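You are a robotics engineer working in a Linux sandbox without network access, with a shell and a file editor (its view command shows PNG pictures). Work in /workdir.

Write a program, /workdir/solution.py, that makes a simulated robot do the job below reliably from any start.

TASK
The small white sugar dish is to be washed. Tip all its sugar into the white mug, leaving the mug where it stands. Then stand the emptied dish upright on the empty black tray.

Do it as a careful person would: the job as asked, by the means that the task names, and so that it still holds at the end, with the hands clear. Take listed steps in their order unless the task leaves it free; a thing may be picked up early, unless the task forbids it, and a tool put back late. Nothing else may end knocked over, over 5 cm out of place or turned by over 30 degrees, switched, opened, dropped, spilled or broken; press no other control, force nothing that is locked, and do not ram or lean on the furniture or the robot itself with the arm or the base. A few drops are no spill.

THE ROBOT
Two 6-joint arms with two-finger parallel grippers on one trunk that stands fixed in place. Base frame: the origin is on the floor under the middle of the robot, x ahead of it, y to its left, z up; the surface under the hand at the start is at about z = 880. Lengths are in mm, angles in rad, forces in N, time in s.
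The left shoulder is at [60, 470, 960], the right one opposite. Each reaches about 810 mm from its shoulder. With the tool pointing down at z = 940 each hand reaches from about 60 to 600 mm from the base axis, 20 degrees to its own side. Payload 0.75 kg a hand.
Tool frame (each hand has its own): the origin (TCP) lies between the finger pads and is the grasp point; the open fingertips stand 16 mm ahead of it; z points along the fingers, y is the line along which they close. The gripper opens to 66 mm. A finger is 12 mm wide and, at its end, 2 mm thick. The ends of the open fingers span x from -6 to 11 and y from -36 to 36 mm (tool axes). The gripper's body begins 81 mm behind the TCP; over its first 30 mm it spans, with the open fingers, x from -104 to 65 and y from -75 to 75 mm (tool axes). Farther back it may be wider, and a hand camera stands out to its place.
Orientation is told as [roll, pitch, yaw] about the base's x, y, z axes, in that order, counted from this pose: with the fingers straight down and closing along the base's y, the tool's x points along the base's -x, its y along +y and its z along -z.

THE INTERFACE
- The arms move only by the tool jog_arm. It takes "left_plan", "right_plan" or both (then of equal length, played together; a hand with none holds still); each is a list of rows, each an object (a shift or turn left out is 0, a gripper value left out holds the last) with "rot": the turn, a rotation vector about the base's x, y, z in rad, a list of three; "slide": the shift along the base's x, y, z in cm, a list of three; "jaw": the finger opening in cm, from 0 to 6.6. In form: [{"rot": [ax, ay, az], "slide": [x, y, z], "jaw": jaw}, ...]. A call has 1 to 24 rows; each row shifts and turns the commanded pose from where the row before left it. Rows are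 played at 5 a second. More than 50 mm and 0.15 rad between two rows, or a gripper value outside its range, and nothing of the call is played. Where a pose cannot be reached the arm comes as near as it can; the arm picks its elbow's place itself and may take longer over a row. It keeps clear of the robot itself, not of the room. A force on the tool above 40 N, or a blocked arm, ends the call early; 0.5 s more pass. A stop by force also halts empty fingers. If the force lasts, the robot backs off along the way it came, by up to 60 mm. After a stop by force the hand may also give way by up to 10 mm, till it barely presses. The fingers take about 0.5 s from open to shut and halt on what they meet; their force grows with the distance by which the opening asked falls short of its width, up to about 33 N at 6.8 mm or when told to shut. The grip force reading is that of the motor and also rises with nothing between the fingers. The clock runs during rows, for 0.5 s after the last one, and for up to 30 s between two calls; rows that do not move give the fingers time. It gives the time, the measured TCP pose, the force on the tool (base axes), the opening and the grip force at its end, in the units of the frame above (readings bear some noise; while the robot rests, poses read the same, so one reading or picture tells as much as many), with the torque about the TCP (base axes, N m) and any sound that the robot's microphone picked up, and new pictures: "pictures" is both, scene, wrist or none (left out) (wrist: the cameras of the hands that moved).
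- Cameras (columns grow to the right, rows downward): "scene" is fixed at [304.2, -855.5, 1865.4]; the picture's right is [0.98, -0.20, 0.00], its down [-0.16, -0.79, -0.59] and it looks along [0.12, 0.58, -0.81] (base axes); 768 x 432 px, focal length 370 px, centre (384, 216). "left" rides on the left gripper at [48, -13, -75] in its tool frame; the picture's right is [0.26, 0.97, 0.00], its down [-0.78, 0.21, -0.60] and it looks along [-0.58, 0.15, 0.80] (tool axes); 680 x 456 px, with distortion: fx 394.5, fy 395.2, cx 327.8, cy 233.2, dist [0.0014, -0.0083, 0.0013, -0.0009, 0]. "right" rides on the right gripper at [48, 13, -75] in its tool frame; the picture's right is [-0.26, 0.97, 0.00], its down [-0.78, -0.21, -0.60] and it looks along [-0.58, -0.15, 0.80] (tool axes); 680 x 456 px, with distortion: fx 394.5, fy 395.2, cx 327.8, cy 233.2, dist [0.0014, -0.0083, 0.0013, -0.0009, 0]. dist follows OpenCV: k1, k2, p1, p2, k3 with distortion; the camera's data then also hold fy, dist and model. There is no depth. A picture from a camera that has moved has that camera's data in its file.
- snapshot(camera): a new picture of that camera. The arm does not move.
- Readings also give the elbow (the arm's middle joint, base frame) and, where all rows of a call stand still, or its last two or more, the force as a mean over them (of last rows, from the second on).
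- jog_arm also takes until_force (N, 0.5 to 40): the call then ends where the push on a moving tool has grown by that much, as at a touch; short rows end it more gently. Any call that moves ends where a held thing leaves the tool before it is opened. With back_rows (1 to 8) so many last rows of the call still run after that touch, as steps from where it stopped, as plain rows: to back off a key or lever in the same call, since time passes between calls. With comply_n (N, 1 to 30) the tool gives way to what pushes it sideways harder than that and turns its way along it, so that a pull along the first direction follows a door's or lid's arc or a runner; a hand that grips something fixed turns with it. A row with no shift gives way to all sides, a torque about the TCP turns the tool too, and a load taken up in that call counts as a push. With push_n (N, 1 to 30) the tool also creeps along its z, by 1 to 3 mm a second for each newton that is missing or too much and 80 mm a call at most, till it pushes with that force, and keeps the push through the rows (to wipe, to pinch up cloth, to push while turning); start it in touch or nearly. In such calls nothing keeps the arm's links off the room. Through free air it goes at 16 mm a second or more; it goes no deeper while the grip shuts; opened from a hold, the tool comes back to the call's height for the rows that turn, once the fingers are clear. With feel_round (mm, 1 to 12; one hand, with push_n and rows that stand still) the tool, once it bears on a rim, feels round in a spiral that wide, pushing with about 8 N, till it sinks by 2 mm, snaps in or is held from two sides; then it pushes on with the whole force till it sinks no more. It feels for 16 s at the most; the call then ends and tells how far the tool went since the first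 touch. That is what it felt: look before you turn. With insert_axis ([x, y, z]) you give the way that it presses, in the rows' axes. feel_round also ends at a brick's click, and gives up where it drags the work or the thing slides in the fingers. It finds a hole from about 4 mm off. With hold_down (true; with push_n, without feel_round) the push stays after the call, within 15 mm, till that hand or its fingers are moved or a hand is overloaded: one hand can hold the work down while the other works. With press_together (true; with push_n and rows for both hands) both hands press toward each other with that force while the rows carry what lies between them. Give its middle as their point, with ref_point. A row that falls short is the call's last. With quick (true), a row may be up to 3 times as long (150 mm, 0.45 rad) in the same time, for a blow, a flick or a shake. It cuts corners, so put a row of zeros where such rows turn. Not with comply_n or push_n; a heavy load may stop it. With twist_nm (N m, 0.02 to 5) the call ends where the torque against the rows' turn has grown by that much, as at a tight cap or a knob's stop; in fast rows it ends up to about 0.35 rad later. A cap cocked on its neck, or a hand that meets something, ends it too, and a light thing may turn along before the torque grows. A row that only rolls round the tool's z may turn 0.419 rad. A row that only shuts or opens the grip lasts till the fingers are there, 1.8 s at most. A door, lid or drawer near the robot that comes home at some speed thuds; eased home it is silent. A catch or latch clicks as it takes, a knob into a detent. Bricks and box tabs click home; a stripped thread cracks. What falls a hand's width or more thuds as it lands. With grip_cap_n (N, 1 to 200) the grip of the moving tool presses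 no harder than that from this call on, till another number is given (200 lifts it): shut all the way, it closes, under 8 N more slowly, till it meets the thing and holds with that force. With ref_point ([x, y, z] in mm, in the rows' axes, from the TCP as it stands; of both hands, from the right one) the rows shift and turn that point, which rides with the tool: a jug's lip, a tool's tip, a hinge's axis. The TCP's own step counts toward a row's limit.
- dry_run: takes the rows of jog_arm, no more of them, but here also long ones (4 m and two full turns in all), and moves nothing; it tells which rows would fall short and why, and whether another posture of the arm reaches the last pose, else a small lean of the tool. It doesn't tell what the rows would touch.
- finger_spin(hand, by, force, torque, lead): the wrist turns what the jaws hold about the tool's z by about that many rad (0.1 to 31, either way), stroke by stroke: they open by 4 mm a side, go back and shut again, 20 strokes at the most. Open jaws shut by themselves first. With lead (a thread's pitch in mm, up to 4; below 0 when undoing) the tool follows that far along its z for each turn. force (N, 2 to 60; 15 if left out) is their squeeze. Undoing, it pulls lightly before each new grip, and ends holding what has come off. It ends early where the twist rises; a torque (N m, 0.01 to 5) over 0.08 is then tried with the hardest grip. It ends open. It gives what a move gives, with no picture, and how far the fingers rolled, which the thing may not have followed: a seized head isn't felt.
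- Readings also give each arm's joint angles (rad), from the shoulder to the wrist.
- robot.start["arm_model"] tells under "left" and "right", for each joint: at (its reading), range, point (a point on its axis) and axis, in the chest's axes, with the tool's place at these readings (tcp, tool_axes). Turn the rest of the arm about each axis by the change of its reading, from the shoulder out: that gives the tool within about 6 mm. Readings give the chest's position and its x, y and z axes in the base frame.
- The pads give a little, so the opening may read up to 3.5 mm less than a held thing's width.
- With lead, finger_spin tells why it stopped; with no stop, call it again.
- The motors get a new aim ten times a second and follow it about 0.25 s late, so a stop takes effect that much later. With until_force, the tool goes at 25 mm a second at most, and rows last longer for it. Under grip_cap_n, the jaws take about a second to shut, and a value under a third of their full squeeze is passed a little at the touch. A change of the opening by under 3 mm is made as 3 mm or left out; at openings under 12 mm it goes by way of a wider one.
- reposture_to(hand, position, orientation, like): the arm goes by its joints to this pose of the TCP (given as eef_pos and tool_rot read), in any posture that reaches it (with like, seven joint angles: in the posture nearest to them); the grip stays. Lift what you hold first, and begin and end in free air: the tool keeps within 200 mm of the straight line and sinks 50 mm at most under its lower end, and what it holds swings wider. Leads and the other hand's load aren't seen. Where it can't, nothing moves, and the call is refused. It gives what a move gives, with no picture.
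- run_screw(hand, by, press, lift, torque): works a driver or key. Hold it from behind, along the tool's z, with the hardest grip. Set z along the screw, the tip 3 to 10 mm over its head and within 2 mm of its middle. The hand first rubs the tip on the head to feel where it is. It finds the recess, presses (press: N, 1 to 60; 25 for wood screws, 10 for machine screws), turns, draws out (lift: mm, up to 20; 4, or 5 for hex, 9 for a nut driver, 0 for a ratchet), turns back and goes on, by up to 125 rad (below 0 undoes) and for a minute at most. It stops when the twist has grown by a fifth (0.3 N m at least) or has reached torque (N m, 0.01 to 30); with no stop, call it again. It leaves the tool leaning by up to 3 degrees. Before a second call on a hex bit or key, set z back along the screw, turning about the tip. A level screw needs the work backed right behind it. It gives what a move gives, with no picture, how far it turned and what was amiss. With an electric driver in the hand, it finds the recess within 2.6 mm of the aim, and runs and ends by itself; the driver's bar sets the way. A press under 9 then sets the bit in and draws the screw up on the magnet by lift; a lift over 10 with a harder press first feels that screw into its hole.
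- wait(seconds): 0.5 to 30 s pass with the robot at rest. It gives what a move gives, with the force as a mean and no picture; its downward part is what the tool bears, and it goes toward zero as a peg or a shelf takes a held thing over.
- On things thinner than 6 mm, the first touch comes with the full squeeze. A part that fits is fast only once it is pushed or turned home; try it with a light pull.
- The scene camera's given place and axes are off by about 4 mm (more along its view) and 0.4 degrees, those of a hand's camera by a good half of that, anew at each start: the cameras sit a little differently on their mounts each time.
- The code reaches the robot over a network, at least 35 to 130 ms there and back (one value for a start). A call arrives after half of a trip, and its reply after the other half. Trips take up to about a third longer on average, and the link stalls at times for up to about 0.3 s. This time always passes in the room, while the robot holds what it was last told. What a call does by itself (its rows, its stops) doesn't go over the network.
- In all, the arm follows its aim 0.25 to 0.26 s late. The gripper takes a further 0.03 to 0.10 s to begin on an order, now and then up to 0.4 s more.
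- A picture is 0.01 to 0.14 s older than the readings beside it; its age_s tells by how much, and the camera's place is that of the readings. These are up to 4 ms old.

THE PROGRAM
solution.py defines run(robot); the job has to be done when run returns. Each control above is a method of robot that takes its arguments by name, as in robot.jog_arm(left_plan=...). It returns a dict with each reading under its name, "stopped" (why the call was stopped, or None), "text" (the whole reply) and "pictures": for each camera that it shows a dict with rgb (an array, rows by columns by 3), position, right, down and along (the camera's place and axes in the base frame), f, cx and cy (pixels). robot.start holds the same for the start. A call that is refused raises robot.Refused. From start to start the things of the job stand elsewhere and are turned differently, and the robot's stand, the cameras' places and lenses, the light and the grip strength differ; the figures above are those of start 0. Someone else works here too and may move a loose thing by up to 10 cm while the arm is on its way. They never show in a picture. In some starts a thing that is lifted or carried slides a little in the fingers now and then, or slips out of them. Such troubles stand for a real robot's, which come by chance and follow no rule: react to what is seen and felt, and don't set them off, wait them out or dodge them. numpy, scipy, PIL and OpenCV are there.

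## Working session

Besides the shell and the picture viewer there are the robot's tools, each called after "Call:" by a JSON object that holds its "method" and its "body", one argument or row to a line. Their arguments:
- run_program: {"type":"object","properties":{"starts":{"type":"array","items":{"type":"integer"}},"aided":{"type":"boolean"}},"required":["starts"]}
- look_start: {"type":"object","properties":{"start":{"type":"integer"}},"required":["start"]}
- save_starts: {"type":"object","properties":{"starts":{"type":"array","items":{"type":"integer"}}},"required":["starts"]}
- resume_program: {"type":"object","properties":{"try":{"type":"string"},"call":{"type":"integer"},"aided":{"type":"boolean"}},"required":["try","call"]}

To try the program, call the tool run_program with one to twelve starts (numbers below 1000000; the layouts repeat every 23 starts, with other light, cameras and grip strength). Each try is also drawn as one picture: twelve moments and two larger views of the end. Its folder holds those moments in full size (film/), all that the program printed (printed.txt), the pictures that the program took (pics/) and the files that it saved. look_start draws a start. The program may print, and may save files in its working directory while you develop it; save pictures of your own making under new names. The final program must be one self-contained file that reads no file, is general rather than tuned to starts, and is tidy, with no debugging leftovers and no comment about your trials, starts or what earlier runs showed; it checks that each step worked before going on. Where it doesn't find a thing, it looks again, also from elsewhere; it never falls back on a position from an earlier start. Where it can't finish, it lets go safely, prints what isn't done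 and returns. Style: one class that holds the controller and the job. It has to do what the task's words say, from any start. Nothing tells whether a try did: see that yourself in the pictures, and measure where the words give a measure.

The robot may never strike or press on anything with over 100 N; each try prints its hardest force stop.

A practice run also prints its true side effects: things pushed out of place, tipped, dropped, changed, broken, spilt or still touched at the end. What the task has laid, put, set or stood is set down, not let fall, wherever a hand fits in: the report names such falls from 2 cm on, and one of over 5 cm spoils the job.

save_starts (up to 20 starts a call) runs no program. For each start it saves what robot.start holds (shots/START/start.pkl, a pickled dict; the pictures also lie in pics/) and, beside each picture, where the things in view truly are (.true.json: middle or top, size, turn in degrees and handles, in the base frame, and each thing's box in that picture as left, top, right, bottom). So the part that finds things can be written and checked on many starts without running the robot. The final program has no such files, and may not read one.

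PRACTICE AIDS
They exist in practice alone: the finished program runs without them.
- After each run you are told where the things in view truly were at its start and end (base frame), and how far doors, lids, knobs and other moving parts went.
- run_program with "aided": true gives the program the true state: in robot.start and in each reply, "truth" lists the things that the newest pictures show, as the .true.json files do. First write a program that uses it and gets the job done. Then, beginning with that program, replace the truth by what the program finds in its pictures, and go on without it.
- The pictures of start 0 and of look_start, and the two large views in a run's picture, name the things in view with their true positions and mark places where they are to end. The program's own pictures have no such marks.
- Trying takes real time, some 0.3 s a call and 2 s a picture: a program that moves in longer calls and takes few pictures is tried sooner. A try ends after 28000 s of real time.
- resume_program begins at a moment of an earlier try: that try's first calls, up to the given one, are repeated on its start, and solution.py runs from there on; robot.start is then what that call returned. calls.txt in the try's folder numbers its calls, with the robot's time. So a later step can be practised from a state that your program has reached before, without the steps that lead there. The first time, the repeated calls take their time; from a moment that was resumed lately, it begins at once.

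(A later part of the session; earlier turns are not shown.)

```bash
cd /workdir; sed -n 520,1040p dev/main.py
```

```text
        shape = SHAPES["dish"]
        eye = inverse(self.rim("dish", motors=view.motors)) @ self.camera(view)
        rows, columns = np.mgrid[:view.grey.shape[0]:3, :view.grey.shape[1]:3].reshape(2, -1)
        slant = rays_of(view, np.column_stack([columns, rows]).astype(float)) @ eye[:3, :3].T
        hit = eye[:2, 3] - slant[:, :2] * eye[2, 3] / np.minimum(slant[:, 2:], -1e-3)
        clear = cv2.erode(self.unhidden(view, "dish"), np.ones((15, 15)))
        inside = (np.linalg.norm(hit, axis=1) < shape.radius - 8) & (clear[rows, columns] > 0)
        gy, gx = np.gradient(cv2.GaussianBlur(view.log, (0, 0), 1.3))
        xx, xy, yy = (cv2.GaussianBlur(part, (0, 0), 4) for part in (gx * gx, gx * gy, gy * gy))
        weakest = np.sqrt(np.maximum((xx + yy) / 2 - np.hypot((xx - yy) / 2, xy), 0))
        return np.sum(weakest[rows, columns][inside] > 0.012) / max(inside.sum(), 1)

    # ------------------------------------------------------------------ the tray and the table

    def tray_match(self, views, middle, reach):
        """Score and frame of the best dark rectangle of the tray's size."""
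        pitch, best = 5, (0, None)
        half = np.rint(TRAY_SIZE / 2 / pitch).astype(int)
        images = [[cv2.GaussianBlur(view.log, (0, 0), 0.6 if view.name == "scene" else 1.5), self.unhidden(view)]
                  for view in views]
        for yaw in np.radians(np.arange(0, 180, 4)):
            total, count = np.zeros(2)
            plans = [self.plan_view(view, pair, self.table() + 0.7 * TRAY_RIM, middle, reach + 200, pitch, yaw)
                     for view, pair in zip(views, images)]
            for axis, sign in product((0, 1), (1, -1)):
                step, shown = 0, 0
                for (grey, clear), _ in plans:
                    inner, outer = (np.min([np.roll(grey, -sign * k, axis) for k in band], 0)
                                    for band in ((-3, -2, -1), (3, 4)))
                    visible = np.roll(clear, 3 * sign, axis) * np.roll(clear, -4 * sign, axis)
                    step, shown = step + visible * np.tanh((outer - inner) / 0.3), shown + visible
                length = 2 * half[1 - axis] - 7
                side = [np.roll(uniform_filter1d(part / np.maximum(shown, 1), length, 1 - axis), -sign * half[axis], axis)
                        for part in (step, shown)]
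                total, count = total + side[0] / 4, count + side[1] / 4
            score = (total / np.maximum(count, 0.8))[40:-40, 40:-40]
            peak = np.unravel_index(score.argmax(), score.shape)
            if score[peak] > best[0]:
                best = score[peak], pose(turn(Z * yaw), plans[0][1][40:-40, 40:-40][peak])
        return best

    def sight_tray(self, views):
        """Find the tray near its last place or before either arm; true where it shows."""
        areas = [(self.tray[:3, 3], 150)] if self.tray is not None else [
            (arm.shoulder + X * 370, 260) for arm in self.arms.values()]
        score, frame = max((self.tray_match(views, *area) for area in areas), key=lambda match: match[0])
        if score > 0.72:
            self.tray = frame
        return score > 0.72

    def on_tray(self, place):
        """Whether a dish at this place stands on the tray's floor, clear of its rim."""
        offset = carry(inverse(self.tray), place)[:2]
        return np.all(np.abs(offset) < TRAY_SIZE / 2 - SHAPES["dish"].radius - 15)

    def bare_share(self, view, spots):
        """For each spot, how much of the table round it looks as plain as the table round the dish."""
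        (rgb, clear), places = self.plan_view(view, [cv2.GaussianBlur(view.rgb, (0, 0), 1), self.unhidden(view)],
                                              self.table(), self.place("dish"), 330, 6)
        colour, shown = np.log(rgb + 12), clear > 0.99

        def around(spot, radius):
            return np.linalg.norm(places[..., :2] - spot[:2], axis=-1) < radius

        sampled = shown & around(self.place("dish"), 130)
        if not sampled.any():
            return np.full(len(spots), 0.5)
        change = colour - np.median(colour[sampled], axis=0)
        plain = (np.ptp(change, axis=-1) < 0.13) & (np.abs(change.mean(-1) + 0.1) < 0.45)
        rating = np.where(shown, plain, 0.85)
        return np.array([rating[around(spot, 60)].mean() for spot in spots])

    # ------------------------------------------------------------------ planning

    def outline(self, hand):
        """Points on the hand and on what it holds, in the tool's frame."""
        if hand != self.holder:
            return HAND_POINTS
        return np.vstack([HAND_POINTS, carry(self.seat(), body_points(SHAPES["dish"]))])

    def joint_room(self, hand, tools):
        q = np.array([self.motors_for(hand, tool) for tool in tools])
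        if len(q) > 1 and np.abs(np.diff(q, axis=0)).max() > 1.5:
            return -1.0
        return min((q - self.arms[hand].low).min(), (self.arms[hand].high - q).min())

    def ease(self, hand, tools, points=HAND_POINTS):
        """1 where these poses keep well off the joints' limits, the mug and the table; 0 where they touch one."""
        ease = min(self.joint_room(hand, tools) / 0.12, 1)
        if ease > 0 and "mug" in self.seen:
            cloud = np.vstack([carry(tool, points) for tool in tools]) - self.place("mug")
            radius, height, mug = np.hypot(cloud[:, 0], cloud[:, 1]), cloud[:, 2], SHAPES["mug"]
            gaps = [np.hypot(np.maximum(radius - reach, 0), np.maximum(height + depth, 0)).min()
                    for reach, depth in MUG_ENVELOPE]
            ease = min(ease, min(gaps) / 25, (height.min() + mug.height + 25) / 25)
        return ease

    def wrist(self, hand, tool):
        """From the shoulder to the wrist, for a tool pose."""
        return tool[:3, 3] - tool[:3, 2] * self.arms[hand].hand - self.arms[hand].shoulder

    def drawn_in(self, hand, tool, reach=EASY_REACH):
        """The pose, drawn toward the shoulder by as much as its wrist lies beyond this reach."""
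        wrist = self.wrist(hand, tool)
        most = np.sqrt(max(reach ** 2 - wrist[2] ** 2, 1))
        return shifted(tool, wrist * (X + Y) * min(0, most / np.hypot(*wrist[:2]) - 1))

    def raised(self, hand, tool, points=None):
        """The pose above this one from which the hand and its load pass over the mug."""
        lift = self.table() + CRUISE - carry(tool, self.outline(hand) if points is None else points)[:, 2].min()
        return self.drawn_in(hand, shifted(tool, Z * lift)) if lift > 0 else tool

    def sweep(self, hand, start, end):
        """Poses from one to another, round the shoulder."""
        first, last = (self.bearing(hand, tool[:3, 3]) for tool in (start, end))

        def facing(angle):
            return pose(turn(Z * angle), self.arms[hand].shoulder)

        near, far = inverse(facing(first)) @ start, inverse(facing(last)) @ end
        shift, spin = gap(near, far)
        count = max(len(line(start, end)), len(line(near, far)))
        return [facing(first + (last - first) * part) @ shifted(near, shift * part, spin * part)
                for part in np.arange(1, count + 1) / count]

    def aimed(self, hand, eye, target):
        """The tool pose from which its camera, at this place, has the target between the fingertips."""
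        lens = self.arms[hand].lens
        sight = lens[:3, :3] @ [0, -0.25, 0.97]
        toward = (target - eye) / np.linalg.norm(target - eye)
        rot = (turn(Z * (np.arctan2(toward[1], toward[0]) + np.arctan2(-sight[1], -sight[0])))
               @ turn(-Y * (np.arccos(-toward[2]) - np.arccos(sight[2]))) @ TOOL_DOWN)
        rot = turn(np.cross(rot @ sight, toward)) @ rot
        return pose(rot, eye - rot @ lens[:3, 3])

    def close_view(self, hand, target, swing, slant):
        """A pose for a close look at a place, from as near to the wanted direction as the arm allows."""
        options = []
        for share, extra in product((1, 0.5, 0), (0, 0.2, 0.4)):
            toward = turn(Z * (self.bearing(hand, target) + share * swing)) @ turn(-Y * (slant + extra)) @ -Z
            tool = self.aimed(hand, target - 240 * toward, target)
            tool = self.raised(hand, tool)
            options.append((self.ease(hand, [tool]) + 0.1 * share - 0.2 * extra, tool))
        return max(options, key=lambda option: option[0])[1]

    def plan_stand(self, hand, place, seat):
        """Ease and tool pose for taking or leaving the dish, upright with its rim at this place."""
        options = []
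        loaded = np.vstack([HAND_POINTS, carry(seat, body_points(SHAPES["dish"]))])
        for swing in np.linspace(-1.2, 1.2, 17):
            tool = pose(turn(Z * (self.bearing(hand, place) + swing)), place) @ inverse(seat)
            hover, lifted = tool @ pose(at=-Z * HOVER), shifted(tool, Z * LIFT_OFF)
            empty = [tool] + line(tool, hover, 35) + line(hover, self.raised(hand, hover, HAND_POINTS), 35)
            top = self.raised(hand, lifted, loaded)
            upright = np.linalg.norm(gap(lifted, top)[0][:2]) < 5
            full = self.ease(hand, line(lifted, top, 25), HAND_POINTS if upright else loaded)
            options.append((min(self.ease(hand, empty), full) - 0.1 * abs(swing), tool))
        return max(options, key=lambda option: option[0])

    def plan_pass(self, hand, place, seat, view):
        """A bare spot for the dish, near its place, that both hands reach."""
        spots = [place + spoke * distance for distance in (50, 80, 110, 145, 185, 230) for spoke in spokes(16)]
        reach = [np.linalg.norm((spot - self.arms[self.worker].shoulder)[:2]) for spot in spots]
        spots = [spot for spot, far in zip(spots, reach) if far < 660]
        best = (0, None)
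        for bare, spot in sorted(zip(self.bare_share(view, spots), spots), key=lambda pair: -pair[0]):
            worth = 4 * bare - 2.8 - np.linalg.norm(spot - place) / 600
            if worth > best[0]:
                ease = min(self.plan_stand(self.worker, spot, wall_grip(self.worker))[0],
                           self.plan_stand(hand, spot, seat)[0])
                best = max(best, (worth - 1.5 * max(0, 0.9 - ease), spot), key=lambda option: option[0])
        if best[1] is None:
            raise RuntimeError("no bare spot is in the reach of both hands")
        return best[1]

    def pour_tool(self, plan, tilt, drawn=True):
        """Where the tool belongs at this tilt of the dish, in degrees."""
        outflow = turn(Z * plan.yaw) @ plan.lip
        rot = turn(np.cross(Z, outflow) * np.radians(tilt)) @ turn(Z * plan.yaw)
        lip = plan.mug - outflow * LIP_SETBACK + Z * np.interp(tilt, *LIP_HEIGHT)
        tool = pose(rot, lip - rot @ plan.lip * SHAPES["dish"].radius) @ inverse(self.seat())
        return self.drawn_in(self.holder, tool, np.interp(tilt, (45, 64), (EASY_REACH, FULL_REACH))) if drawn else tool

    def plan_pour(self, hand):
        """The way of tipping that best keeps off the joints' limits, the mug and whatever stands behind it."""
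        mug, options = self.place("mug"), []
        for swing, lip in product(np.radians(np.arange(-75, 61, 7.5)), np.radians([50, 60, 70, 80, 90])):
            plan = SimpleNamespace(mug=mug, yaw=self.bearing(hand, mug) + MIRROR[hand] * swing,
                                   lip=turn(-Z * MIRROR[hand] * lip) @ X)
            tools = [self.pour_tool(plan, tilt) for tilt in (0, *TILT_STOPS)]
            ease = self.ease(hand, tools)
            early, *flowing = (np.linalg.norm(self.wrist(hand, self.pour_tool(plan, tilt, False)))
                               for tilt in (55, 73, 95, 115))
            if ease > 0.15 and max(flowing) < FULL_REACH + 6:
                stretch = max(0, early - 540) / 120 + max(0, max(flowing) - 520) / 80
                beyond = max(carry(tool, HAND_POINTS)[:, 0].max() for tool in tools) - max(mug[0] + 50, 620)
                bend = min(self.motors_for(hand, tool)[4] for tool in tools)
                worth = ease + 0.4 * min(bend, 0.7) - max(0, beyond) / 150 - stretch - 0.3 * abs(lip - 1.25)
                options.append((worth, plan))
        if not options:
            raise RuntimeError("the mug stands where the hand cannot tip the dish over it")
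        return max(options, key=lambda option: option[0])[1]

    # ------------------------------------------------------------------ moving

    def aim_for(self, hand, q):
        """The command that brings the joints to these angles, against their sag and their friction."""
        arm = self.arms[hand]
        load = [1, np.linalg.norm((self.links(hand, q)[2][:3, 3] - arm.shoulder)[:2]) / 1000]
        trail = load @ JOINT_SAG + load @ JOINT_FRICTION * arm.heading
        return shifted(self.links(hand, q + trail)[2], arm.lead[:3], arm.lead[3:])

    def follow(self, hand, tools, jaw=None, rest=0, in_air=True):
        """Lead the tool through these poses, and learn from what it misses the last one by."""
        arm, q = self.arms[hand], self.motors(hand)
        grip = {} if jaw is None else {"jaw": jaw / 10}
        rows = []
        for tool in tools:
            previous, q = q, self.motors_for(hand, tool)
            arm.heading = np.clip(arm.heading + (q - previous) / 0.002, -1, 1)
            for step in line(arm.command, self.aim_for(hand, q), 45, 0.14):
                shift, spin = gap(arm.command, step)
                rows.append({"slide": list(shift / 10), "rot": list(spin), **grip})
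                arm.command = step
        self.play(hand, rows + [{"slide": [0, 0, 0], **grip}] * rest)
        if tools and in_air:
            miss = np.concatenate(gap(self.read_pose(hand), self.links(hand, q)[2]))
            arm.lead = np.clip(arm.lead + 0.7 * miss, -LEAD_LIMIT, LEAD_LIMIT)

    def play(self, hand, rows):
        """Send rows to an arm; a call that ends early, or a dish that is gone, is a setback."""
        arm = self.arms[hand]
        for first in range(0, len(rows), 24):
            self.reading = self.robot.jog_arm(**{f"{hand}_plan": rows[first:first + 24]})
            trouble = self.reading["stopped"] or ("out of reach" in self.reading["text"] and "a pose is out of reach")
            if trouble:
                arm.heading = np.zeros(6)
                arm.command = self.aim_for(hand, self.motors(hand))
            if hand == self.holder and self.reading[f"{hand}_width"] < 1.2:
                self.let_go(40)
                trouble = "the dish has slipped from the fingers"
            if trouble:
                raise RuntimeError(trouble)

    def settle(self, hand, tool, tolerance=1.5):
        for _ in range(3):
            if np.linalg.norm(gap(self.tool(hand), tool)[0]) < tolerance:
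                break
            self.follow(hand, [tool], rest=1)

    def move(self, hand, tool, step=25.0, **options):
        self.follow(hand, line(self.tool(hand), tool, step, step / 250), **options)

    def travel(self, hand, goal, jaw=None):
        """Up, across above the mug's height and down to a pose."""
        start = self.tool(hand)
        above, beyond = self.raised(hand, start), self.raised(hand, goal)
        if np.linalg.norm(gap(start, above)[0]) > 3:
            self.follow(hand, line(start, above, 18))
        path = self.sweep(hand, above, beyond)
        if np.linalg.norm(gap(beyond, goal)[0]) > 3:
            self.follow(hand, path, jaw)
            path = line(beyond, goal, 18)
        self.follow(hand, path, jaw, rest=2)

    def stand_by(self, hand, target, swing=0.0):
        """Draw an empty hand back near its shoulder, with its camera on a place."""
        eye = self.arms[hand].shoulder + turn(Z * (self.bearing(hand, target) + swing)) @ X * 200 + Z * 280
        self.travel(hand, self.aimed(hand, eye, target), JAW_OPEN)

    def let_go(self, spread):
        """Take the dish as standing about where the fingers had it."""
        place = self.place("dish")
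        self.holder = None
        self.restart("dish", [*place[:2], TRAY_FLOOR * self.on_tray(place)], [spread, spread, 1])

    # ------------------------------------------------------------------ the job

    def survey(self):
        """Find the dish, the mug and the tray, looking from elsewhere for what is hidden."""
        views = {name: self.view_of(name, self.robot.start["pictures"][name]) for name in ("scene", *HANDS)}
        for swing in (0.0, 0.9, -0.5, None):
            for view, thing in product(views.values(), ("mug", "dish")):
                if view.name == "scene" or len(self.seen) < 2:
                    self.sight([view], thing)
            if self.tray is None and not self.sight_tray([views["scene"]]):
                self.sight_tray(list(views.values()))
            if (len(self.seen) == 2 and self.tray is not None) or swing is None:
                break
            for hand in HANDS:
                target = WORK_MIDDLE if len(self.seen) < 2 else self.arms[hand].shoulder * Y + WORK_MIDDLE
                self.stand_by(hand, target, -MIRROR[hand] * swing)
            views = {name: self.look(name) for name in views}
        missing = [name for name in ("dish", "mug") if name not in self.seen] + ["black tray"] * (self.tray is None)
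        if missing:
            raise RuntimeError(f"not found: {', '.join(missing)}")
        self.worker, self.helper = sorted(HANDS, key=lambda hand: np.linalg.norm(
            self.arms[hand].shoulder - self.tray[:3, 3]))

    def locate(self, thing):
        """Make sure of a standing thing's place, looking from elsewhere if need be."""
        free = [hand for hand in (self.helper, self.worker) if hand != self.holder]
        for swing in (None, 0.0, 0.9, -0.6):
            for hand in free if swing is not None else []:
                self.stand_by(hand, self.place(thing), -MIRROR[hand] * swing)
            if any(self.sight([self.look(name)], thing) for name in ("scene", *free)):
                return
        raise RuntimeError(f"the {thing} is not to be seen standing upright")

    def inspect(self, hand, thing):
        """Two close looks at a thing, which also show how the hand's joints and camera are off."""
        sightings = 0
        for swing, slant in ((-0.7, 0.45), (0.7, 0.8), (0.2, 0.3), (-0.3, 0.7)):
            self.travel(hand, self.close_view(hand, self.place(thing), MIRROR[hand] * swing, slant), JAW_OPEN)
            cameras = self.look_round(hand)[thing]
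            if not cameras:
                self.locate(thing)
            sightings += hand in cameras
            if sightings == 2:
                return
        if not sightings:
            raise RuntimeError(f"the {hand} hand's camera does not show the {thing}")

    def fetch(self):
        """Take the dish with the working hand, or with the other where that one cannot."""
        for hand, other in ((self.worker, self.helper), (self.helper, self.worker)):
            if self.plan_stand(hand, self.place("dish"), wall_grip(hand))[0] > 0.45:
                if hand == self.helper:
                    self.passing_spot = self.plan_pass(hand, self.place("dish"), wall_grip(hand), self.look("scene"))
                self.stand_by(other, self.place("mug"))
                self.look_round(other)
                if hand == self.worker and not self.emptied:
                    self.inspect(hand, "mug")
                self.inspect(hand, "dish")
                self.pick(hand)
                return
        raise RuntimeError("the dish stands where neither hand can take it")

    def confirm(self, hand, places):
        """Look from close by that the dish and the mug still stand where they stood."""
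        shown = self.look_round(hand)["dish"]
        if not shown or any(np.linalg.norm(self.place(thing) - places[thing]) > 12 for thing in places):
            raise RuntimeError("the dish or the mug is no longer where it stood")

    def pick(self, hand):
        """Pinch the dish's wall, lift it a little and see that it came along."""
        grip = wall_grip(hand)
        places = {thing: self.place(thing) for thing in SHAPES}
        ease, planned = self.plan_stand(hand, places["dish"], grip)
        if ease < 0.25:
            raise RuntimeError("the dish is too hard to reach for this hand")
        hover = planned @ pose(at=-Z * HOVER)
        self.travel(hand, hover, JAW_OPEN)
        self.settle(hand, hover, 3)
        self.confirm(hand, places)
        near = shifted(planned, self.place("dish") - places["dish"]) @ pose(at=-Z * 34)
        self.move(hand, near, 12, jaw=JAW_ASTRIDE, rest=1)
        self.settle(hand, near, 2)
        self.confirm(hand, places)
        tool = shifted(planned, self.place("dish") - places["dish"])
        self.move(hand, tool, 7, rest=1)
        if np.linalg.norm(gap(self.tool(hand), tool)[0]) > 7:
            raise RuntimeError("the fingers did not get astride the dish's wall")
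        self.settle(hand, tool, 2)
        self.follow(hand, [], jaw=0, rest=6)
        if not 1.5 < self.reading[f"{hand}_width"] < 12:
            self.follow(hand, [], jaw=JAW_ASTRIDE, rest=3)
            raise RuntimeError("the fingers did not close on the dish's wall")
        self.origin = self.place("dish")
        shallow = self.tool(hand)[:3, :3].T @ Z * (tool[2, 3] - self.tool(hand)[2, 3])
        self.grip, self.holder = grip, hand
        self.restart("seat", [*shallow, 0, 0, 0], SEAT_AT_GRASP)
        self.track_seat(self.look(hand))
        self.move(hand, shifted(self.tool(hand), Z * LIFT_OFF), 5, rest=3)
        self.track_seat(self.look(hand))

    def hover_dish(self, hand, place):
        """Carry the dish to a little above the place where its rim is to stand."""
        self.travel(hand, shifted(self.plan_stand(hand, place, self.seat())[1], Z * 30))
        self.track_seat(self.look(hand))

    def set_down(self, hand, place):
        """Lower the hovering dish till it stands, let go and draw back."""
        rim = self.rim("dish")
        upright = pose(turn(Z * np.arctan2(rim[1, 0], rim[0, 0])), place)
        low = shifted(upright @ inverse(self.seat()), Z * 10)
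        self.move(hand, low, 7, rest=1)
        self.settle(hand, low)
        self.track_seat(self.look(hand))
        tool = upright @ inverse(self.seat())
        self.move(hand, shifted(tool, -Z * 3), 3, rest=2, in_air=False)
        self.let_go(6)
        self.follow(hand, [], jaw=JAW_ASTRIDE, rest=4)
        self.move(hand, tool @ pose(at=-Z * HOVER), 10)

    def put_on_table(self, place):
        hand = self.holder
        self.hover_dish(hand, place)
        self.set_down(hand, place)
        self.stand_by(hand, self.place("mug"))

    def tip(self, hand, plan, start, end):
        pace = 5 if end < start or end <= TILT_BRISK else 2 if end <= TILT_DRY else 1
        tilts = np.linspace(start, end, int(np.ceil(abs(end - start) / pace)) + 1)[1:]
        self.follow(hand, [self.pour_tool(plan, tilt) for tilt in tilts], rest=1)

    def watch_mug(self, plan, close):
        """Keep the pour aimed at the mug, which the dish may hide; one that has been moved calls for a new plan."""
        scene = self.look("scene")
        views = [scene, *close, self.look(self.helper)]
        if not sum(self.sight_in_place(view, "mug") for view in views):
            before = self.state.copy(), self.covariance.copy()
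            in_view = sample(self.unhidden(scene, "mug"), self.rim_edges(scene, "mug", self.state)).mean() > 0.9
            found = any(self.sight_anew(view, "mug") for view in views)
            if np.linalg.norm(self.place("mug") - plan.mug) > 18 or (in_view and not found):
                raise RuntimeError("the mug has been moved")
            self.state, self.covariance = before
        plan.mug = self.place("mug")

    def pour(self):
        """Tip the dish slowly over the mug until no grain is left in it, and right it again."""
        hand = self.holder
        self.locate("mug")
        plan = self.plan_pour(hand)
        self.travel(hand, self.pour_tool(plan, 0))
        tilt = 0
        try:
            for stop in TILT_STOPS:
                view = self.look(hand)
                self.track_seat(view)
                if tilt <= TILT_DRY:
                    self.watch_mug(plan, [view] if tilt == 0 else [])
                start, tilt = tilt, stop
                self.tip(hand, plan, start, stop)
            self.follow(hand, [], rest=6)
            view = self.look(hand)
            self.track_seat(view)
            self.emptied = self.graininess(view) < 0.15
        finally:
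            if self.holder and tilt:
                plan.mug = plan.mug + Z * 10
                self.tip(hand, plan, min(tilt, np.degrees(np.arccos(self.rim("dish")[2, 2]))), 0)
        if not self.emptied:
            raise RuntimeError("sugar is left in the dish")

    def tray_middle(self):
        """Look for the tray anew; the place of the rim of a dish that stands in its middle."""
        scene = self.look("scene")
        if not self.sight_tray([scene]):
            self.sight_tray([scene, *map(self.look, HANDS)])
        return self.tray[:3, 3] * (X + Y) + Z * (self.table() + TRAY_FLOOR + SHAPES["dish"].height)

    def put_on_tray(self):
        hand, place = self.holder, self.tray_middle()
        self.hover_dish(hand, place)
        middle = self.tray_middle()
        if np.linalg.norm(middle - place) > 20:
            place = middle
            self.hover_dish(hand, place)
        self.set_down(hand, place)
        self.travel(hand, self.close_view(hand, self.place("dish"), 0, 0.45), JAW_OPEN)
        view = self.look(hand)
        if self.sight([view], "dish") and self.graininess(view) > 0.15:
            self.emptied = False
            raise RuntimeError("sugar is left in the dish")
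        self.stand_by(hand, self.place("dish"))

    def step(self):
        """Do what comes next; true once the job is seen to be done."""
        if len(self.seen) < 2 or self.tray is None:
            self.survey()
        elif self.holder == self.helper:
            self.put_on_table(self.passing_spot)
        elif self.holder and not self.emptied:
            self.pour()
        elif self.holder:
            self.put_on_tray()
        else:
            self.locate("dish")
            if self.emptied:
                self.tray_middle()
                if self.on_tray(self.place("dish")):
                    return True
            self.fetch()
        return False

    def give_up(self):
        """Stand a held dish back where it was taken, draw back and tell what is left to do."""
        try:
            if self.holder:
                self.put_on_table(self.origin)
            for hand in HANDS:
                self.stand_by(hand, WORK_MIDDLE)
        except (RuntimeError, self.robot.Refused) as setback:
            print(f"Could not draw back: {setback}.")
        left = ["the sugar is not all in the mug"] * (not self.emptied) + ["the dish does not stand on the black tray"]
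        print(f"Not done: {' and '.join(left)}.")

    def run(self):
        setbacks = 0
        for _ in range(STEPS_ALLOWED):
            try:
                if self.step():
                    print("Done: the sugar is in the mug and the dish stands on the black tray.")
                    return
            except (RuntimeError, self.robot.Refused) as setback:
                print(f"Setback: {setback}.")
                setbacks += 1
                if setbacks > SETBACKS_ALLOWED:
                    break
        self.give_up()


def run(robot):
    SugarDishJob(robot).run()
```

```bash
cd /workdir; cat dev/debug.py; echo ------; cat dev/exp.py; echo -----; cat dev/ends.py; cat dev/slides.py
```

```text
# ---- practice instrumentation ----
import pickle, time, traceback, copy
np.set_printoptions(linewidth=220, suppress=True, precision=1)
LOG = open('log.txt', 'w')
class Spy:
    def __init__(s, robot): s.rb = robot; s.start = robot.start; s.Refused = robot.Refused; s.n = 0; s.truth = {}; s.last = {}; s.events = []; s.take(robot.start)
    def take(s, r):
        T = r.get('truth') or []
        if isinstance(T, dict): T = T['things']
        if r.get('pictures'):
            s.truth = {t['name']: t for t in T}
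            for k in ('mug', 'black tray', 'sugar dish'):
                if k in s.truth:
                    c = np.array(s.truth[k].get('centre') or s.truth[k].get('top'), float)
                    if k == 'sugar dish' and getattr(s, 'job', None) and (s.job.holder or s.job.origin is not None and k not in s.last): s.last.pop(k, 0) if s.job.holder else s.last.update({k: c}); continue
                    if k in s.last and np.linalg.norm(c - s.last[k]) > 4: s.events.append(f'{k} moved {c - s.last[k]} @{s.n}')
                    s.last[k] = c
        return r
    def __getattr__(s, k):
        if k == 'job': raise AttributeError
        f = getattr(s.rb, k)
        def g(**kw): s.n += 1; return s.take(f(**kw))
        return g
class Debug(SugarDishJob):
    def __init__(s, robot): s.records = []; s.calls = []; s.fits = ''; s.fmax = 0; s.stage = ''; robot.job = s; s.holder = s.origin = None; super().__init__(robot)
    def say(s, *a): print(f'[{s.robot.n:3d} {s.reading["t"]:5.1f}]', *a, file=LOG)
    def err(s, thing):
        t = s.robot.truth.get({'dish': 'sugar dish'}.get(thing, thing))
        if not t: return ''
        c = np.array(t['centre'], float)
        if thing == 'mug': a = np.radians(t['yaw']); c[:2] -= 17 * np.array([np.cos(a), np.sin(a)])
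        rim = s.rim(thing); e = carry(rim, -Z * SHAPES[thing].height / 2) - c
        return f'err {e} tilt {np.degrees(np.arccos(min(1,rim[2,2]))):.1f}/{t["tilt"]}'
    def view_of(s, name, picture):
        v = super().view_of(name, picture); v.n = s.robot.n; v.truth = s.robot.truth
        s.records.append(dict(n=v.n, name=name, picture={k: p for k, p in picture.items() if k != 'rgb'}, state=s.state.copy(), covariance=s.covariance.copy(), holder=s.holder, grip=s.grip, seen=set(s.seen), tray=s.tray, truth=s.robot.truth, stage=s.stage, emptied=s.emptied,
                              reading={k: p for k, p in s.reading.items() if k not in ('pictures', 'truth')}))
        return v
    def fit_rim(s, view, thing):
        f = super().fit_rim(view, thing); s.fits += (f' ({np.round(f.parts*100).astype(int)} s{f.shown:.2f} u{f.surprise:.1f})' if f else ' (-)'); return f
    def ring_candidates(s, *a):
        c = super().ring_candidates(*a); s.fits += (f' ring{c[0][0]:.2f}' if c else ' noring'); return c
    def sight_in_place(s, view, thing):
        s.fits = ''; ok = super().sight_in_place(view, thing)
        if ok or '[' in s.fits: s.say(f'  #{view.n} {view.name} {thing}', 'OK' if ok else '--', s.fits, s.place(thing), s.err(thing))
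        return ok
    def sight_anew(s, view, thing):
        s.fits = ''; known = thing in s.seen; old = s.place(thing); ok = super().sight_anew(view, thing)
        if ok or '[' in s.fits: s.say(f'  #{view.n} {view.name} {thing} anew', 'OK' if ok else '--', s.fits, s.place(thing), s.err(thing))
        if ok and known: s.robot.events.append(f'{thing} anew by {view.name} {np.linalg.norm(s.place(thing) - old):.0f} @{view.n}')
        return ok
    def track_seat(s, view):
        s.fits = ''; old = s.state[s.slot['seat']].copy(); ok = super().track_seat(view); k = [1, 1, 1, 57.3, 57.3, 57.3]
        s.say(f'  {view.name} seat', 'OK' if ok else '--', s.fits, s.state[s.slot['seat']] * k, s.err('dish'), 'w', s.reading[f'{s.holder}_width'], 'grain %.3f' % s.graininess(view))
        d = (s.state[s.slot['seat']] - old) * k
        if not ok: s.robot.events.append(f'seat lost @{view.n}')
        elif s.stage != 'pick' and abs(d).max() > 2.8: s.robot.events.append(f'slide z{d[2]:.0f} r{d[4]:.0f} @{view.n}')
        return ok
    def graininess(s, view):
        g = super().graininess(view)
        if not s.holder: s.say('  grain %.3f' % g)
        return g
    def tray_match(s, *a):
        r = super().tray_match(*a); s.say('  tray', [v.name for v in a[0]], '%.2f' % r[0], r[1][:2, 3] if r[1] is not None else '', s.robot.truth.get('black tray', {}).get('top')); return r
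    def plan_pour(s, hand):
        p = super().plan_pour(hand); T = [s.pour_tool(p, t) for t in range(0, 132, 10)]
        s.say('  plan swing %.0f lip %.0f draw %.0f ease %.2f room %.2f' % (np.degrees(p.yaw - s.bearing(hand, p.mug)), np.degrees(np.arctan2(p.lip[1], p.lip[0])), np.linalg.norm(gap(s.pour_tool(p,55),s.pour_tool(p,55,False))[0]), s.ease(hand, T), s.joint_room(hand, T))); return p
    def play(s, hand, rows):
        arm = s.arms[hand]; before = s.motors(hand); cmd = arm.command.copy(); heading = arm.heading.copy()
        try: super().play(hand, rows)
        finally:
            s.fmax = max(s.fmax, np.linalg.norm(s.reading[hand + '_ft_force']))
            s.calls.append(dict(n=s.robot.n, hand=hand, rows=rows, before=before, cmd=cmd, q_cmd=s.joints_for(hand, cmd), q=s.motors(hand), heading=heading, holder=s.holder, stage=s.stage, reading={k: p for k, p in s.reading.items() if k not in ('pictures', 'truth')}))
    def follow(s, hand, tools, *a, **k):
        try: super().follow(hand, tools, *a, **k)
        except RuntimeError as e: s.say('STOP', e, s.reading['text'].replace('\n', ' | ')); raise
        d = gap(tools[-1], s.tool(hand)) if tools else (np.zeros(3), np.zeros(3))
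        s.say(f'    {hand} n{len(tools)} at {s.tool(hand)[:3,3]} miss {d[0]} {np.degrees(np.linalg.norm(d[1])):.1f} lead {s.arms[hand].lead[:3]} room {s.joint_room(hand, tools) if tools else 0:.2f} q3 {s.motors(hand)[2]:.2f} F {np.linalg.norm(s.reading[hand+"_ft_force"]):.0f} w {s.reading[hand+"_width"]}')
    def step(s):
        try: return super().step()
        except Exception as e: s.say('SETBACK', e); raise
def _stage(name):
    def f(s, *a, **k):
        s.stage = name; s.say(name, *[x for x in a if isinstance(x, str)]); return getattr(SugarDishJob, name)(s, *a, **k)
    setattr(Debug, name, f)
for _n in ('survey', 'locate', 'inspect', 'pick', 'set_down', 'pour', 'put_on_tray', 'stand_by', 'hover_dish'): _stage(_n)
def run(robot):
    job = Debug(Spy(robot))
    try: job.run()
    except Exception: print(traceback.format_exc())
    finally:
        job.say('dq', job.state[:12] * 1000, 'table %.1f' % job.table()); LOG.close()
        print('F %.0f;' % job.fmax, '; '.join(job.robot.events)[:400])
        pickle.dump(dict(start={k: ({c: {a: b for a, b in p.items() if a != 'rgb'} for c, p in v.items()} if k == 'pictures' else v) for k, v in robot.start.items()}, records=job.records, calls=job.calls), open('log.pkl', 'wb'))
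------


# ---- carry experiment ----
GRIP_LEAN = np.radians(LEAN); GRIP_DEPTH = DEPTH
K = np.array([1, 1, 1, 57.3, 57.3, 57.3])
class Enough(BaseException): pass
class Exp(Debug):
    quiet = False
    def play(s, hand, rows):
        if CAP and rows and rows[0].get('jaw') == 0:
            s.reading = s.robot.jog_arm(**{f'{hand}_plan': rows + rows[:4]}, grip_cap_n=CAP); return
        super().play(hand, rows)
    def confirm(s, hand, places):
        if s.origin is None: return super().confirm(hand, places)
        s.flip = not getattr(s, 'flip', False)
        if s.flip: s.sight([s.look(hand)], 'dish')
    def look(s, name): return None if s.quiet else super().look(name)
    def drop(s): return s.tool(s.holder)[2, 3] - s.robot.truth['sugar dish']['centre'][2]
    def track_seat(s, view):
        if view is None: return
        ok = super().track_seat(view)
        if s.seat0 is None: s.seat0 = s.state[s.slot['seat']] * K; s.w_grasp = s.reading[f'{s.holder}_width']; s.drop0 = s.drop(); s.quiet = True
        return ok
    def pick(s, hand):
        s.out = getattr(s, 'out', []); s.seat0 = None; s.lifts = getattr(s, 'lifts', 0) + 1; s.quiet = False
        try: super().pick(hand)
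        except RuntimeError as e: s.out.append(f'#{s.robot.n} ' + str(e)[:24]); raise
        finally: s.quiet = False
    def put_on_table(s, place): s.pour()
    def pour(s):
        hand = s.holder; home = s.origin.copy(); W = lambda: s.reading[f'{hand}_width']
        while s.reading['t'] < T_END:
            try:
                base = s.tool(hand); rim = s.rim('dish'); side = (base[:3, 3] - rim[:3, 3]) * (X + Y); side /= np.linalg.norm(side)
                up = s.drawn_in(hand, shifted(base, Z * 30, np.cross(Z, side) * np.radians(CRADLE)))
                top = s.drawn_in(hand, shifted(up, Z * 55))
                s.follow(hand, line(base, up, 8) + line(up, top, 14) + line(top, up, 14) + line(up, shifted(base, Z * 5), 8), rest=1)
            except RuntimeError as e: s.out.append(f'#{s.robot.n} ' + str(e)[:24]); raise
            view = s.look(hand); s.track_seat(view); d = s.state[s.slot['seat']] * K - s.seat0; dz = s.drop() - s.drop0
            if dz > 2.5 or abs(d[4]) > 2.5 or abs(d[3]) > 3: s.out.append(f'#{view.n} w{s.w_grasp}>{W()} dz{dz:.0f} r{d[3]:.0f},{d[4]:.0f}')
            s.quiet = True; s.set_down(hand, home); s.quiet = False; s.pick(hand)
        raise Enough
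    def run(s):
        try: super().run()
        except Enough: pass
        s.robot.events = []; print(s.lifts, 'lifts; grip', s.reading['right_grip_force'], '; '.join(s.out))
Debug = Exp
-----
import sys,glob; sys.path.insert(0,'/workdir/dev')
from replay import *
tiles=[]
for d in sorted(sum([glob.glob('/workdir/runs/'+p+'*') for p in sys.argv[2:]],[])):
    L=Log(d.split('/')[-1]); rs=[(i,r) for i,r in enumerate(L.rec) if r['name']!='scene' and r['emptied'] and not r['holder']]
    if not rs: continue
    i,r=rs[0]; v=L.view(r); st=L.rec[min(i+1,len(L.rec)-1)]['state']
    c=L.J.rim_edges(v,'dish',st).reshape(-1,2).mean(0)
    im=cv2.resize(cv2.getRectSubPix(v.rgb.astype(np.uint8),(170,170),(float(c[0]),float(c[1]))),(300,300),interpolation=cv2.INTER_CUBIC)
    cv2.putText(im,d.split('/')[-1].replace('start',''),(3,18),0,0.6,(255,255,0),2); tiles.append(im)
sheet(tiles,sys.argv[1],6)
import sys,glob,pickle,numpy as np
np.set_printoptions(linewidth=220,suppress=True,precision=1)
for d in sorted(sum([glob.glob('/workdir/runs/'+p+'*') for p in sys.argv[1:]],[])):
    try: L=pickle.load(open(d+'/log.pkl','rb'))
    except Exception: continue
    C=L.get('calls',[]); R=L['records']; prev=None; t0=None; out=[]
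    for c in C:
        h=c['hand']; w=c['reading'][h+'_width']
        if c['holder']!=h:
            if w<8: prev=(h,w,c['reading']['t'],np.array(c['reading'][h+'_eef_pos'])); t0=prev[2]; out.append(f"|{h[0]} w{w} F{c['reading'][h+'_grip_force']:.0f}")
            continue
        if prev and prev[1]-w>0.25:
            a=[r for r in R if r['n']<c['n'] and r['holder']==h]; b=[r for r in R if r['n']>c['n'] and r['holder']==h]
            ds=''
            if len(b)>1 and a:
                k=[i for i,r in enumerate(b) if r['name']==h]
                if k and k[0]+1<len(b): ds=((b[k[0]+1]['state']-b[0]['state'])[-6:]*[1,1,1,57.3,57.3,57.3])[[0,2,4]]
            out.append(f"[{prev[2]-t0:.0f}-{c['reading']['t']-t0:.0f}s {c['stage'][:4]} w{w} {ds}]")
        prev=(h,w,c['reading']['t'],np.array(c['reading'][h+'_eef_pos']))
    if any('[' in o for o in out): print(d.split('/')[-1].replace('start',''),' '.join(out))
```

```bash
cd /workdir; python dev/ends.py /tmp/a.png 014; (cat dev/main.py dev/debug.py; echo "CAP, CRADLE, LEAN, DEPTH, T_END = 0, 18, 33, 10, 300"; cat dev/exp.py) > solution.py
```

```text
(no output)
```

View /tmp/a.png

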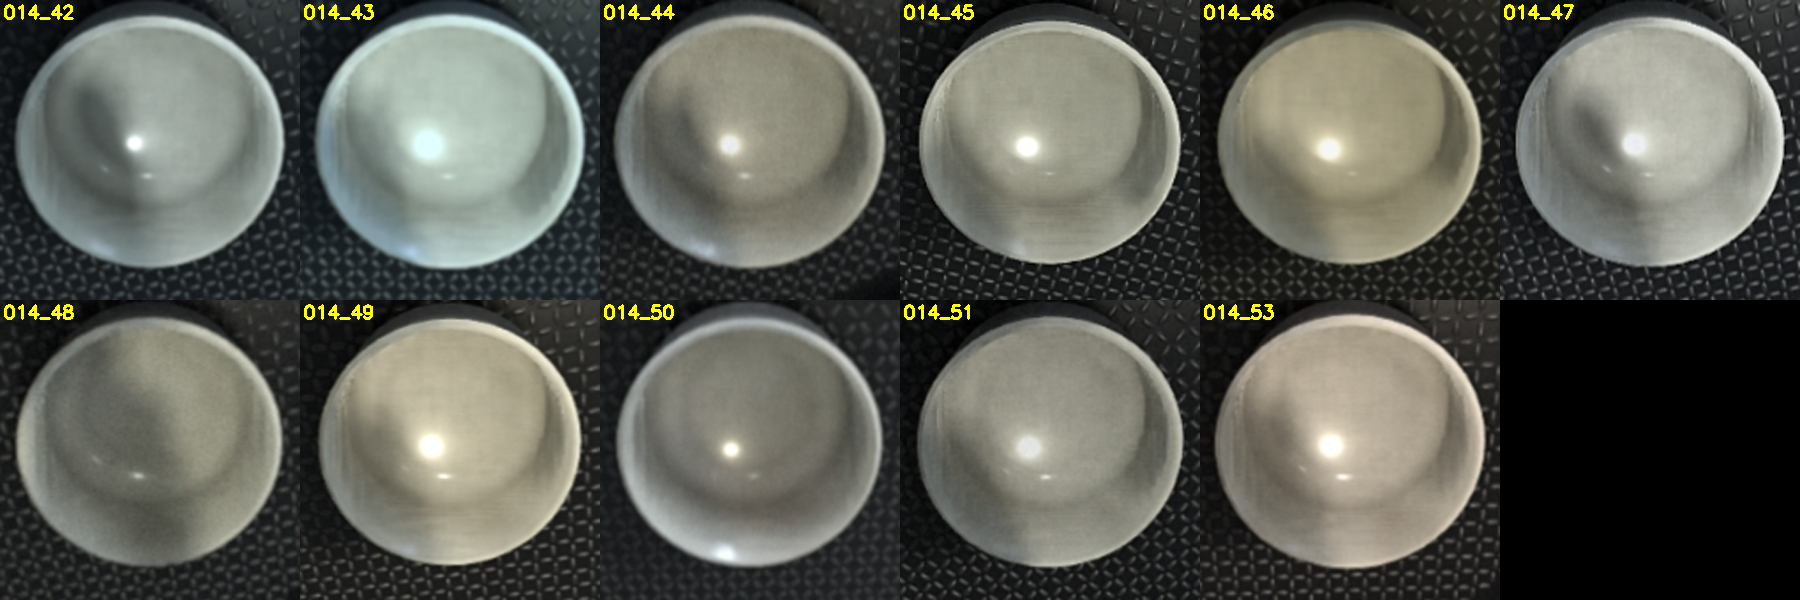

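Call:
{"method": "run_program", "body": {
  "starts": [30,41,47,48,49,53],
  "aided": true
}}

```text
start 30: the program ran to its end; ended at 301 s after 203 calls; force stops 0; side effects: sugar dish is still touched; picture: runs/019_start30/film.png
truly, at the start (base frame, mm): sugar dish middle [383.0, 12.0, 903.0], turned 92.0 degrees; mug middle [543.0, -113.0, 924.0], turned -47.0 degrees; black tray top [477.0, -431.0, 884.0], turned 142.0 degrees; kettle switch middle [633.0, 463.0, 918.0], turned to 0.0 degrees (shut 0.0, open 14.0); serving tray middle [477.0, -431.0, 889.0], turned 142.0 degrees
truly, at the end (base frame, mm): sugar dish middle [382.0, 12.0, 919.0], turned 105.0 degrees; mug middle [543.0, -113.0, 924.0], turned -47.0 degrees; black tray top [477.0, -431.0, 884.0], turned 142.0 degrees; teaspoon middle [753.0, 190.0, 891.0], turned -90.0 degrees; tea tray middle [765.0, 190.0, 889.0], turned 180.0 degrees
truly, parts that move: kettle switch turns from 0 (shut) to 14 (open) degrees: 0 at the start, 0 to 0 on the way, 0 at the end; top drawer slides from 0 (shut) to 370 (open) mm: 0 at the start, 0 to 0 on the way, 0 at the end; spray bottle trigger turns from 0 (shut) to 20 (open) degrees: -0 at the start, -0 to -0 on the way, -0 at the end
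12 lifts; grip 30.2 #142 w5.3>4.2 dz8 r-0,-4; #174 w3.5>2.9 dz6 r-1,-2; #190 w3.8>3.4 dz-0 r0,-3
F 29;

start 41: the program ran to its end; ended at 304 s after 198 calls; force stops 0; side effects: sugar dish is still touched; picture: runs/019_start41/film.png
truly, at the start (base frame, mm): sugar dish middle [459.0, 5.0, 903.0], turned 139.0 degrees; mug middle [427.0, -133.0, 924.0], turned 91.0 degrees; black tray top [399.0, -438.0, 884.0], turned 1.0 degrees; kettle switch middle [584.0, 462.0, 918.0], turned to 0.0 degrees (shut 0.0, open 14.0); serving tray middle [399.0, -438.0, 889.0], turned 1.0 degrees; kettle lid middle [681.0, 514.0, 1095.0], turned to -0.0 degrees (shut 0.0, open 82.0); kettle middle [680.0, 486.0, 994.0], turned -90.0 degrees
truly, at the end (base frame, mm): sugar dish middle [457.0, 5.0, 919.0], turned 120.0 degrees; mug middle [427.0, -133.0, 924.0], turned 91.0 degrees; black tray top [399.0, -438.0, 884.0], turned 1.0 degrees; teaspoon middle [703.0, 190.0, 891.0], turned -90.0 degrees; tea tray middle [715.0, 190.0, 889.0], turned 180.0 degrees; teaspoon middle [735.0, 190.0, 891.0], turned -90.0 degrees; tumbler middle [760.0, -35.0, 930.0], turned 180.0 degrees; coaster middle [760.0, -35.0, 883.0], turned -165.0 degrees; sponge middle [760.0, -160.0, 895.0]; tea stick middle [801.0, 255.0, 950.0], turned 180.0 degrees; tea stick holder middle [815.0, 255.0, 919.0], turned 180.0 degrees; tea stick middle [822.0, 243.0, 950.0], turned 180.0 degrees; tumbler middle [875.0, -35.0, 930.0], turned 180.0 degrees
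truly, parts that move: kettle switch turns from 0 (shut) to 14 (open) degrees: 0 at the start, 0 to 0 on the way, 0 at the end; kettle lid turns from 0 (shut) to 82 (open) degrees: -0 at the start, -0 to -0 on the way, -0 at the end; spray bottle trigger turns from 0 (shut) to 20 (open) degrees: -0 at the start, -0 to -0 on the way, -0 at the end
11 lifts; grip 33.3 #95 w4.3>2.4 dz12 r0,-1; #112 w4.3>3.2 dz2 r-1,-8; #129 w4.0>2.2 dz15 r0,0
F 29;

start 47: the program ran to its end; ended at 313 s after 213 calls; force stops 0; side effects: sugar dish is still touched; picture: runs/019_start47/film.png
truly, at the start (base frame, mm): sugar dish middle [386.0, -11.0, 903.0], turned 111.0 degrees; mug middle [400.0, -170.0, 924.0], turned -10.0 degrees; black tray top [449.0, -453.0, 884.0], turned -28.0 degrees; serving tray middle [449.0, -453.0, 889.0], turned -28.0 degrees; kettle switch middle [634.0, 412.0, 918.0], turned to 0.0 degrees (shut 0.0, open 14.0)
truly, at the end (base frame, mm): sugar dish middle [384.0, -8.0, 920.0], turned 105.0 degrees; mug middle [400.0, -170.0, 924.0], turned -10.0 degrees; black tray top [449.0, -453.0, 884.0], turned -28.0 degrees; top drawer middle [494.0, -216.0, 702.0], slid to 0.0 (shut 0.0, open 370.0); teaspoon middle [753.0, 140.0, 891.0], turned -90.0 degrees; tea tray middle [765.0, 140.0, 889.0], turned 180.0 degrees; teaspoon middle [785.0, 140.0, 891.0], turned -90.0 degrees
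truly, parts that move: kettle switch turns from 0 (shut) to 14 (open) degrees: 0 at the start, 0 to 0 on the way, 0 at the end; top drawer slides from 0 (shut) to 370 (open) mm: 0 at the start, 0 to 0 on the way, 0 at the end
12 lifts; grip 24.6 #29 w4.9>3.4 dz11 r0,0; #114 w3.4>2.7 dz3 r-2,-10; #133 w3.8>2.7 dz13 r0,0; #182 w3.4>2.7 dz15 r-2,1; #198 w3.8>3.0 dz15 r-1,3
F 22;

start 48: the program ran to its end; ended at 315 s after 227 calls; force stops 0; side effects: none; picture: runs/019_start48/film.png
truly, at the start (base frame, mm): sugar dish middle [400.0, -34.0, 903.0], turned 82.0 degrees; mug middle [571.0, -58.0, 924.0], turned 174.0 degrees; black tray top [513.0, -309.0, 884.0], turned -11.0 degrees; kettle switch middle [633.0, 463.0, 918.0], turned to 0.0 degrees (shut 0.0, open 14.0); serving tray middle [513.0, -309.0, 889.0], turned -11.0 degrees
truly, at the end (base frame, mm): sugar dish middle [469.0, -60.0, 905.0], turned 91.0 degrees; mug middle [571.0, -58.0, 924.0], turned 174.0 degrees; black tray top [513.0, -309.0, 884.0], turned -11.0 degrees; serving tray middle [513.0, -309.0, 889.0], turned -11.0 degrees
truly, parts that move: kettle switch turns from 0 (shut) to 14 (open) degrees: 0 at the start, 0 to 0 on the way, 0 at the end; top drawer slides from 0 (shut) to 370 (open) mm: 0 at the start, 0 to 0 on the way, 0 at the end; spray bottle trigger turns from 0 (shut) to 20 (open) degrees: -0 at the start, -0 to -0 on the way, -0 at the end
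Setback: the dish has slipped from the fingers.
Setback: the dish is not to be seen standing upright.
Setback: the dish is not to be seen standing upright.
Setback: the dish is not to be seen standing upright.
Setback: the dish is not to be seen standing upright.
Setback: the dish is not to be seen standing upright.
Setback: the dish is not to be seen standing upright.
Setback: the dish is not to be seen standing upright.
Setback: the dish is not to be seen standing upright.
Not done: the sugar is not all in the mug and the dish does not stand on the black tray.
4 lifts; grip 0.0 #64 w4.1>3.0 dz15 r-0,-3; #80 the dish has slipped fro
F 26;

start 49: the program ran to its end; ended at 309 s after 216 calls; force stops 0; side effects: sugar dish is still touched; picture: runs/019_start49/film.png
truly, at the start (base frame, mm): sugar dish middle [320.0, 34.0, 903.0], turned -79.0 degrees; mug middle [491.0, -140.0, 924.0], turned -152.0 degrees; black tray top [454.0, -433.0, 884.0], turned -120.0 degrees; kettle switch middle [584.0, 462.0, 918.0], turned to 0.0 degrees (shut 0.0, open 14.0); kettle middle [680.0, 486.0, 994.0], turned -90.0 degrees; serving tray middle [454.0, -433.0, 889.0], turned -120.0 degrees
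truly, at the end (base frame, mm): sugar dish middle [321.0, 33.0, 920.0], turned -94.0 degrees; mug middle [491.0, -140.0, 924.0], turned -152.0 degrees; black tray top [454.0, -433.0, 884.0], turned -120.0 degrees; teaspoon middle [703.0, 190.0, 891.0], turned -90.0 degrees
truly, parts that move: kettle switch turns from 0 (shut) to 14 (open) degrees: 0 at the start, 0 to 0 on the way, 0 at the end; spray bottle trigger turns from 0 (shut) to 20 (open) degrees: -0 at the start, -0 to -0 on the way, -0 at the end
12 lifts; grip 33.2 #100 w5.0>4.6 dz2 r-1,-4; #116 w5.3>4.6 dz1 r-0,-5; #132 w5.0>3.4 dz15 r-0,2; #150 w5.0>3.4 dz10 r0,0; #168 w4.2>3.6 dz2 r-0,-4; #202 w4.1>3.5 dz1 r0,-5
F 26;

start 53: the program ran to its end; ended at 321 s after 217 calls; force stops 0; side effects: sugar dish is still touched; picture: runs/019_start53/film.png
truly, at the start (base frame, mm): sugar dish middle [383.0, 12.0, 903.0], turned 92.0 degrees; mug middle [543.0, -113.0, 924.0], turned -47.0 degrees; black tray top [477.0, -431.0, 884.0], turned 142.0 degrees; kettle switch middle [633.0, 463.0, 918.0], turned to 0.0 degrees (shut 0.0, open 14.0); serving tray middle [477.0, -431.0, 889.0], turned 142.0 degrees
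truly, at the end (base frame, mm): sugar dish middle [386.0, 15.0, 916.0], turned 107.0 degrees; mug middle [543.0, -113.0, 924.0], turned -47.0 degrees; black tray top [477.0, -431.0, 884.0], turned 142.0 degrees; teaspoon middle [753.0, 190.0, 891.0], turned -90.0 degrees; tea tray middle [765.0, 190.0, 889.0], turned 180.0 degrees
truly, parts that move: kettle switch turns from 0 (shut) to 14 (open) degrees: 0 at the start, 0 to 0 on the way, 0 at the end; top drawer slides from 0 (shut) to 370 (open) mm: 0 at the start, 0 to 0 on the way, 0 at the end; spray bottle trigger turns from 0 (shut) to 20 (open) degrees: -0 at the start, -0 to -0 on the way, -0 at the end
12 lifts; grip 33.2 #46 w5.2>4.4 dz1 r-1,-5; #96 w5.2>3.7 dz7 r0,-7; #114 w5.2>4.1 dz10 r0,-1; #131 w5.2>2.2 dz25 r0,0; #150 w5.2>3.7 dz0 r4,-1; #166 w3.3>3.0 dz2 r-1,-4; #201 w3.7>3.0 dz10 r-0,-3
F 31;
```

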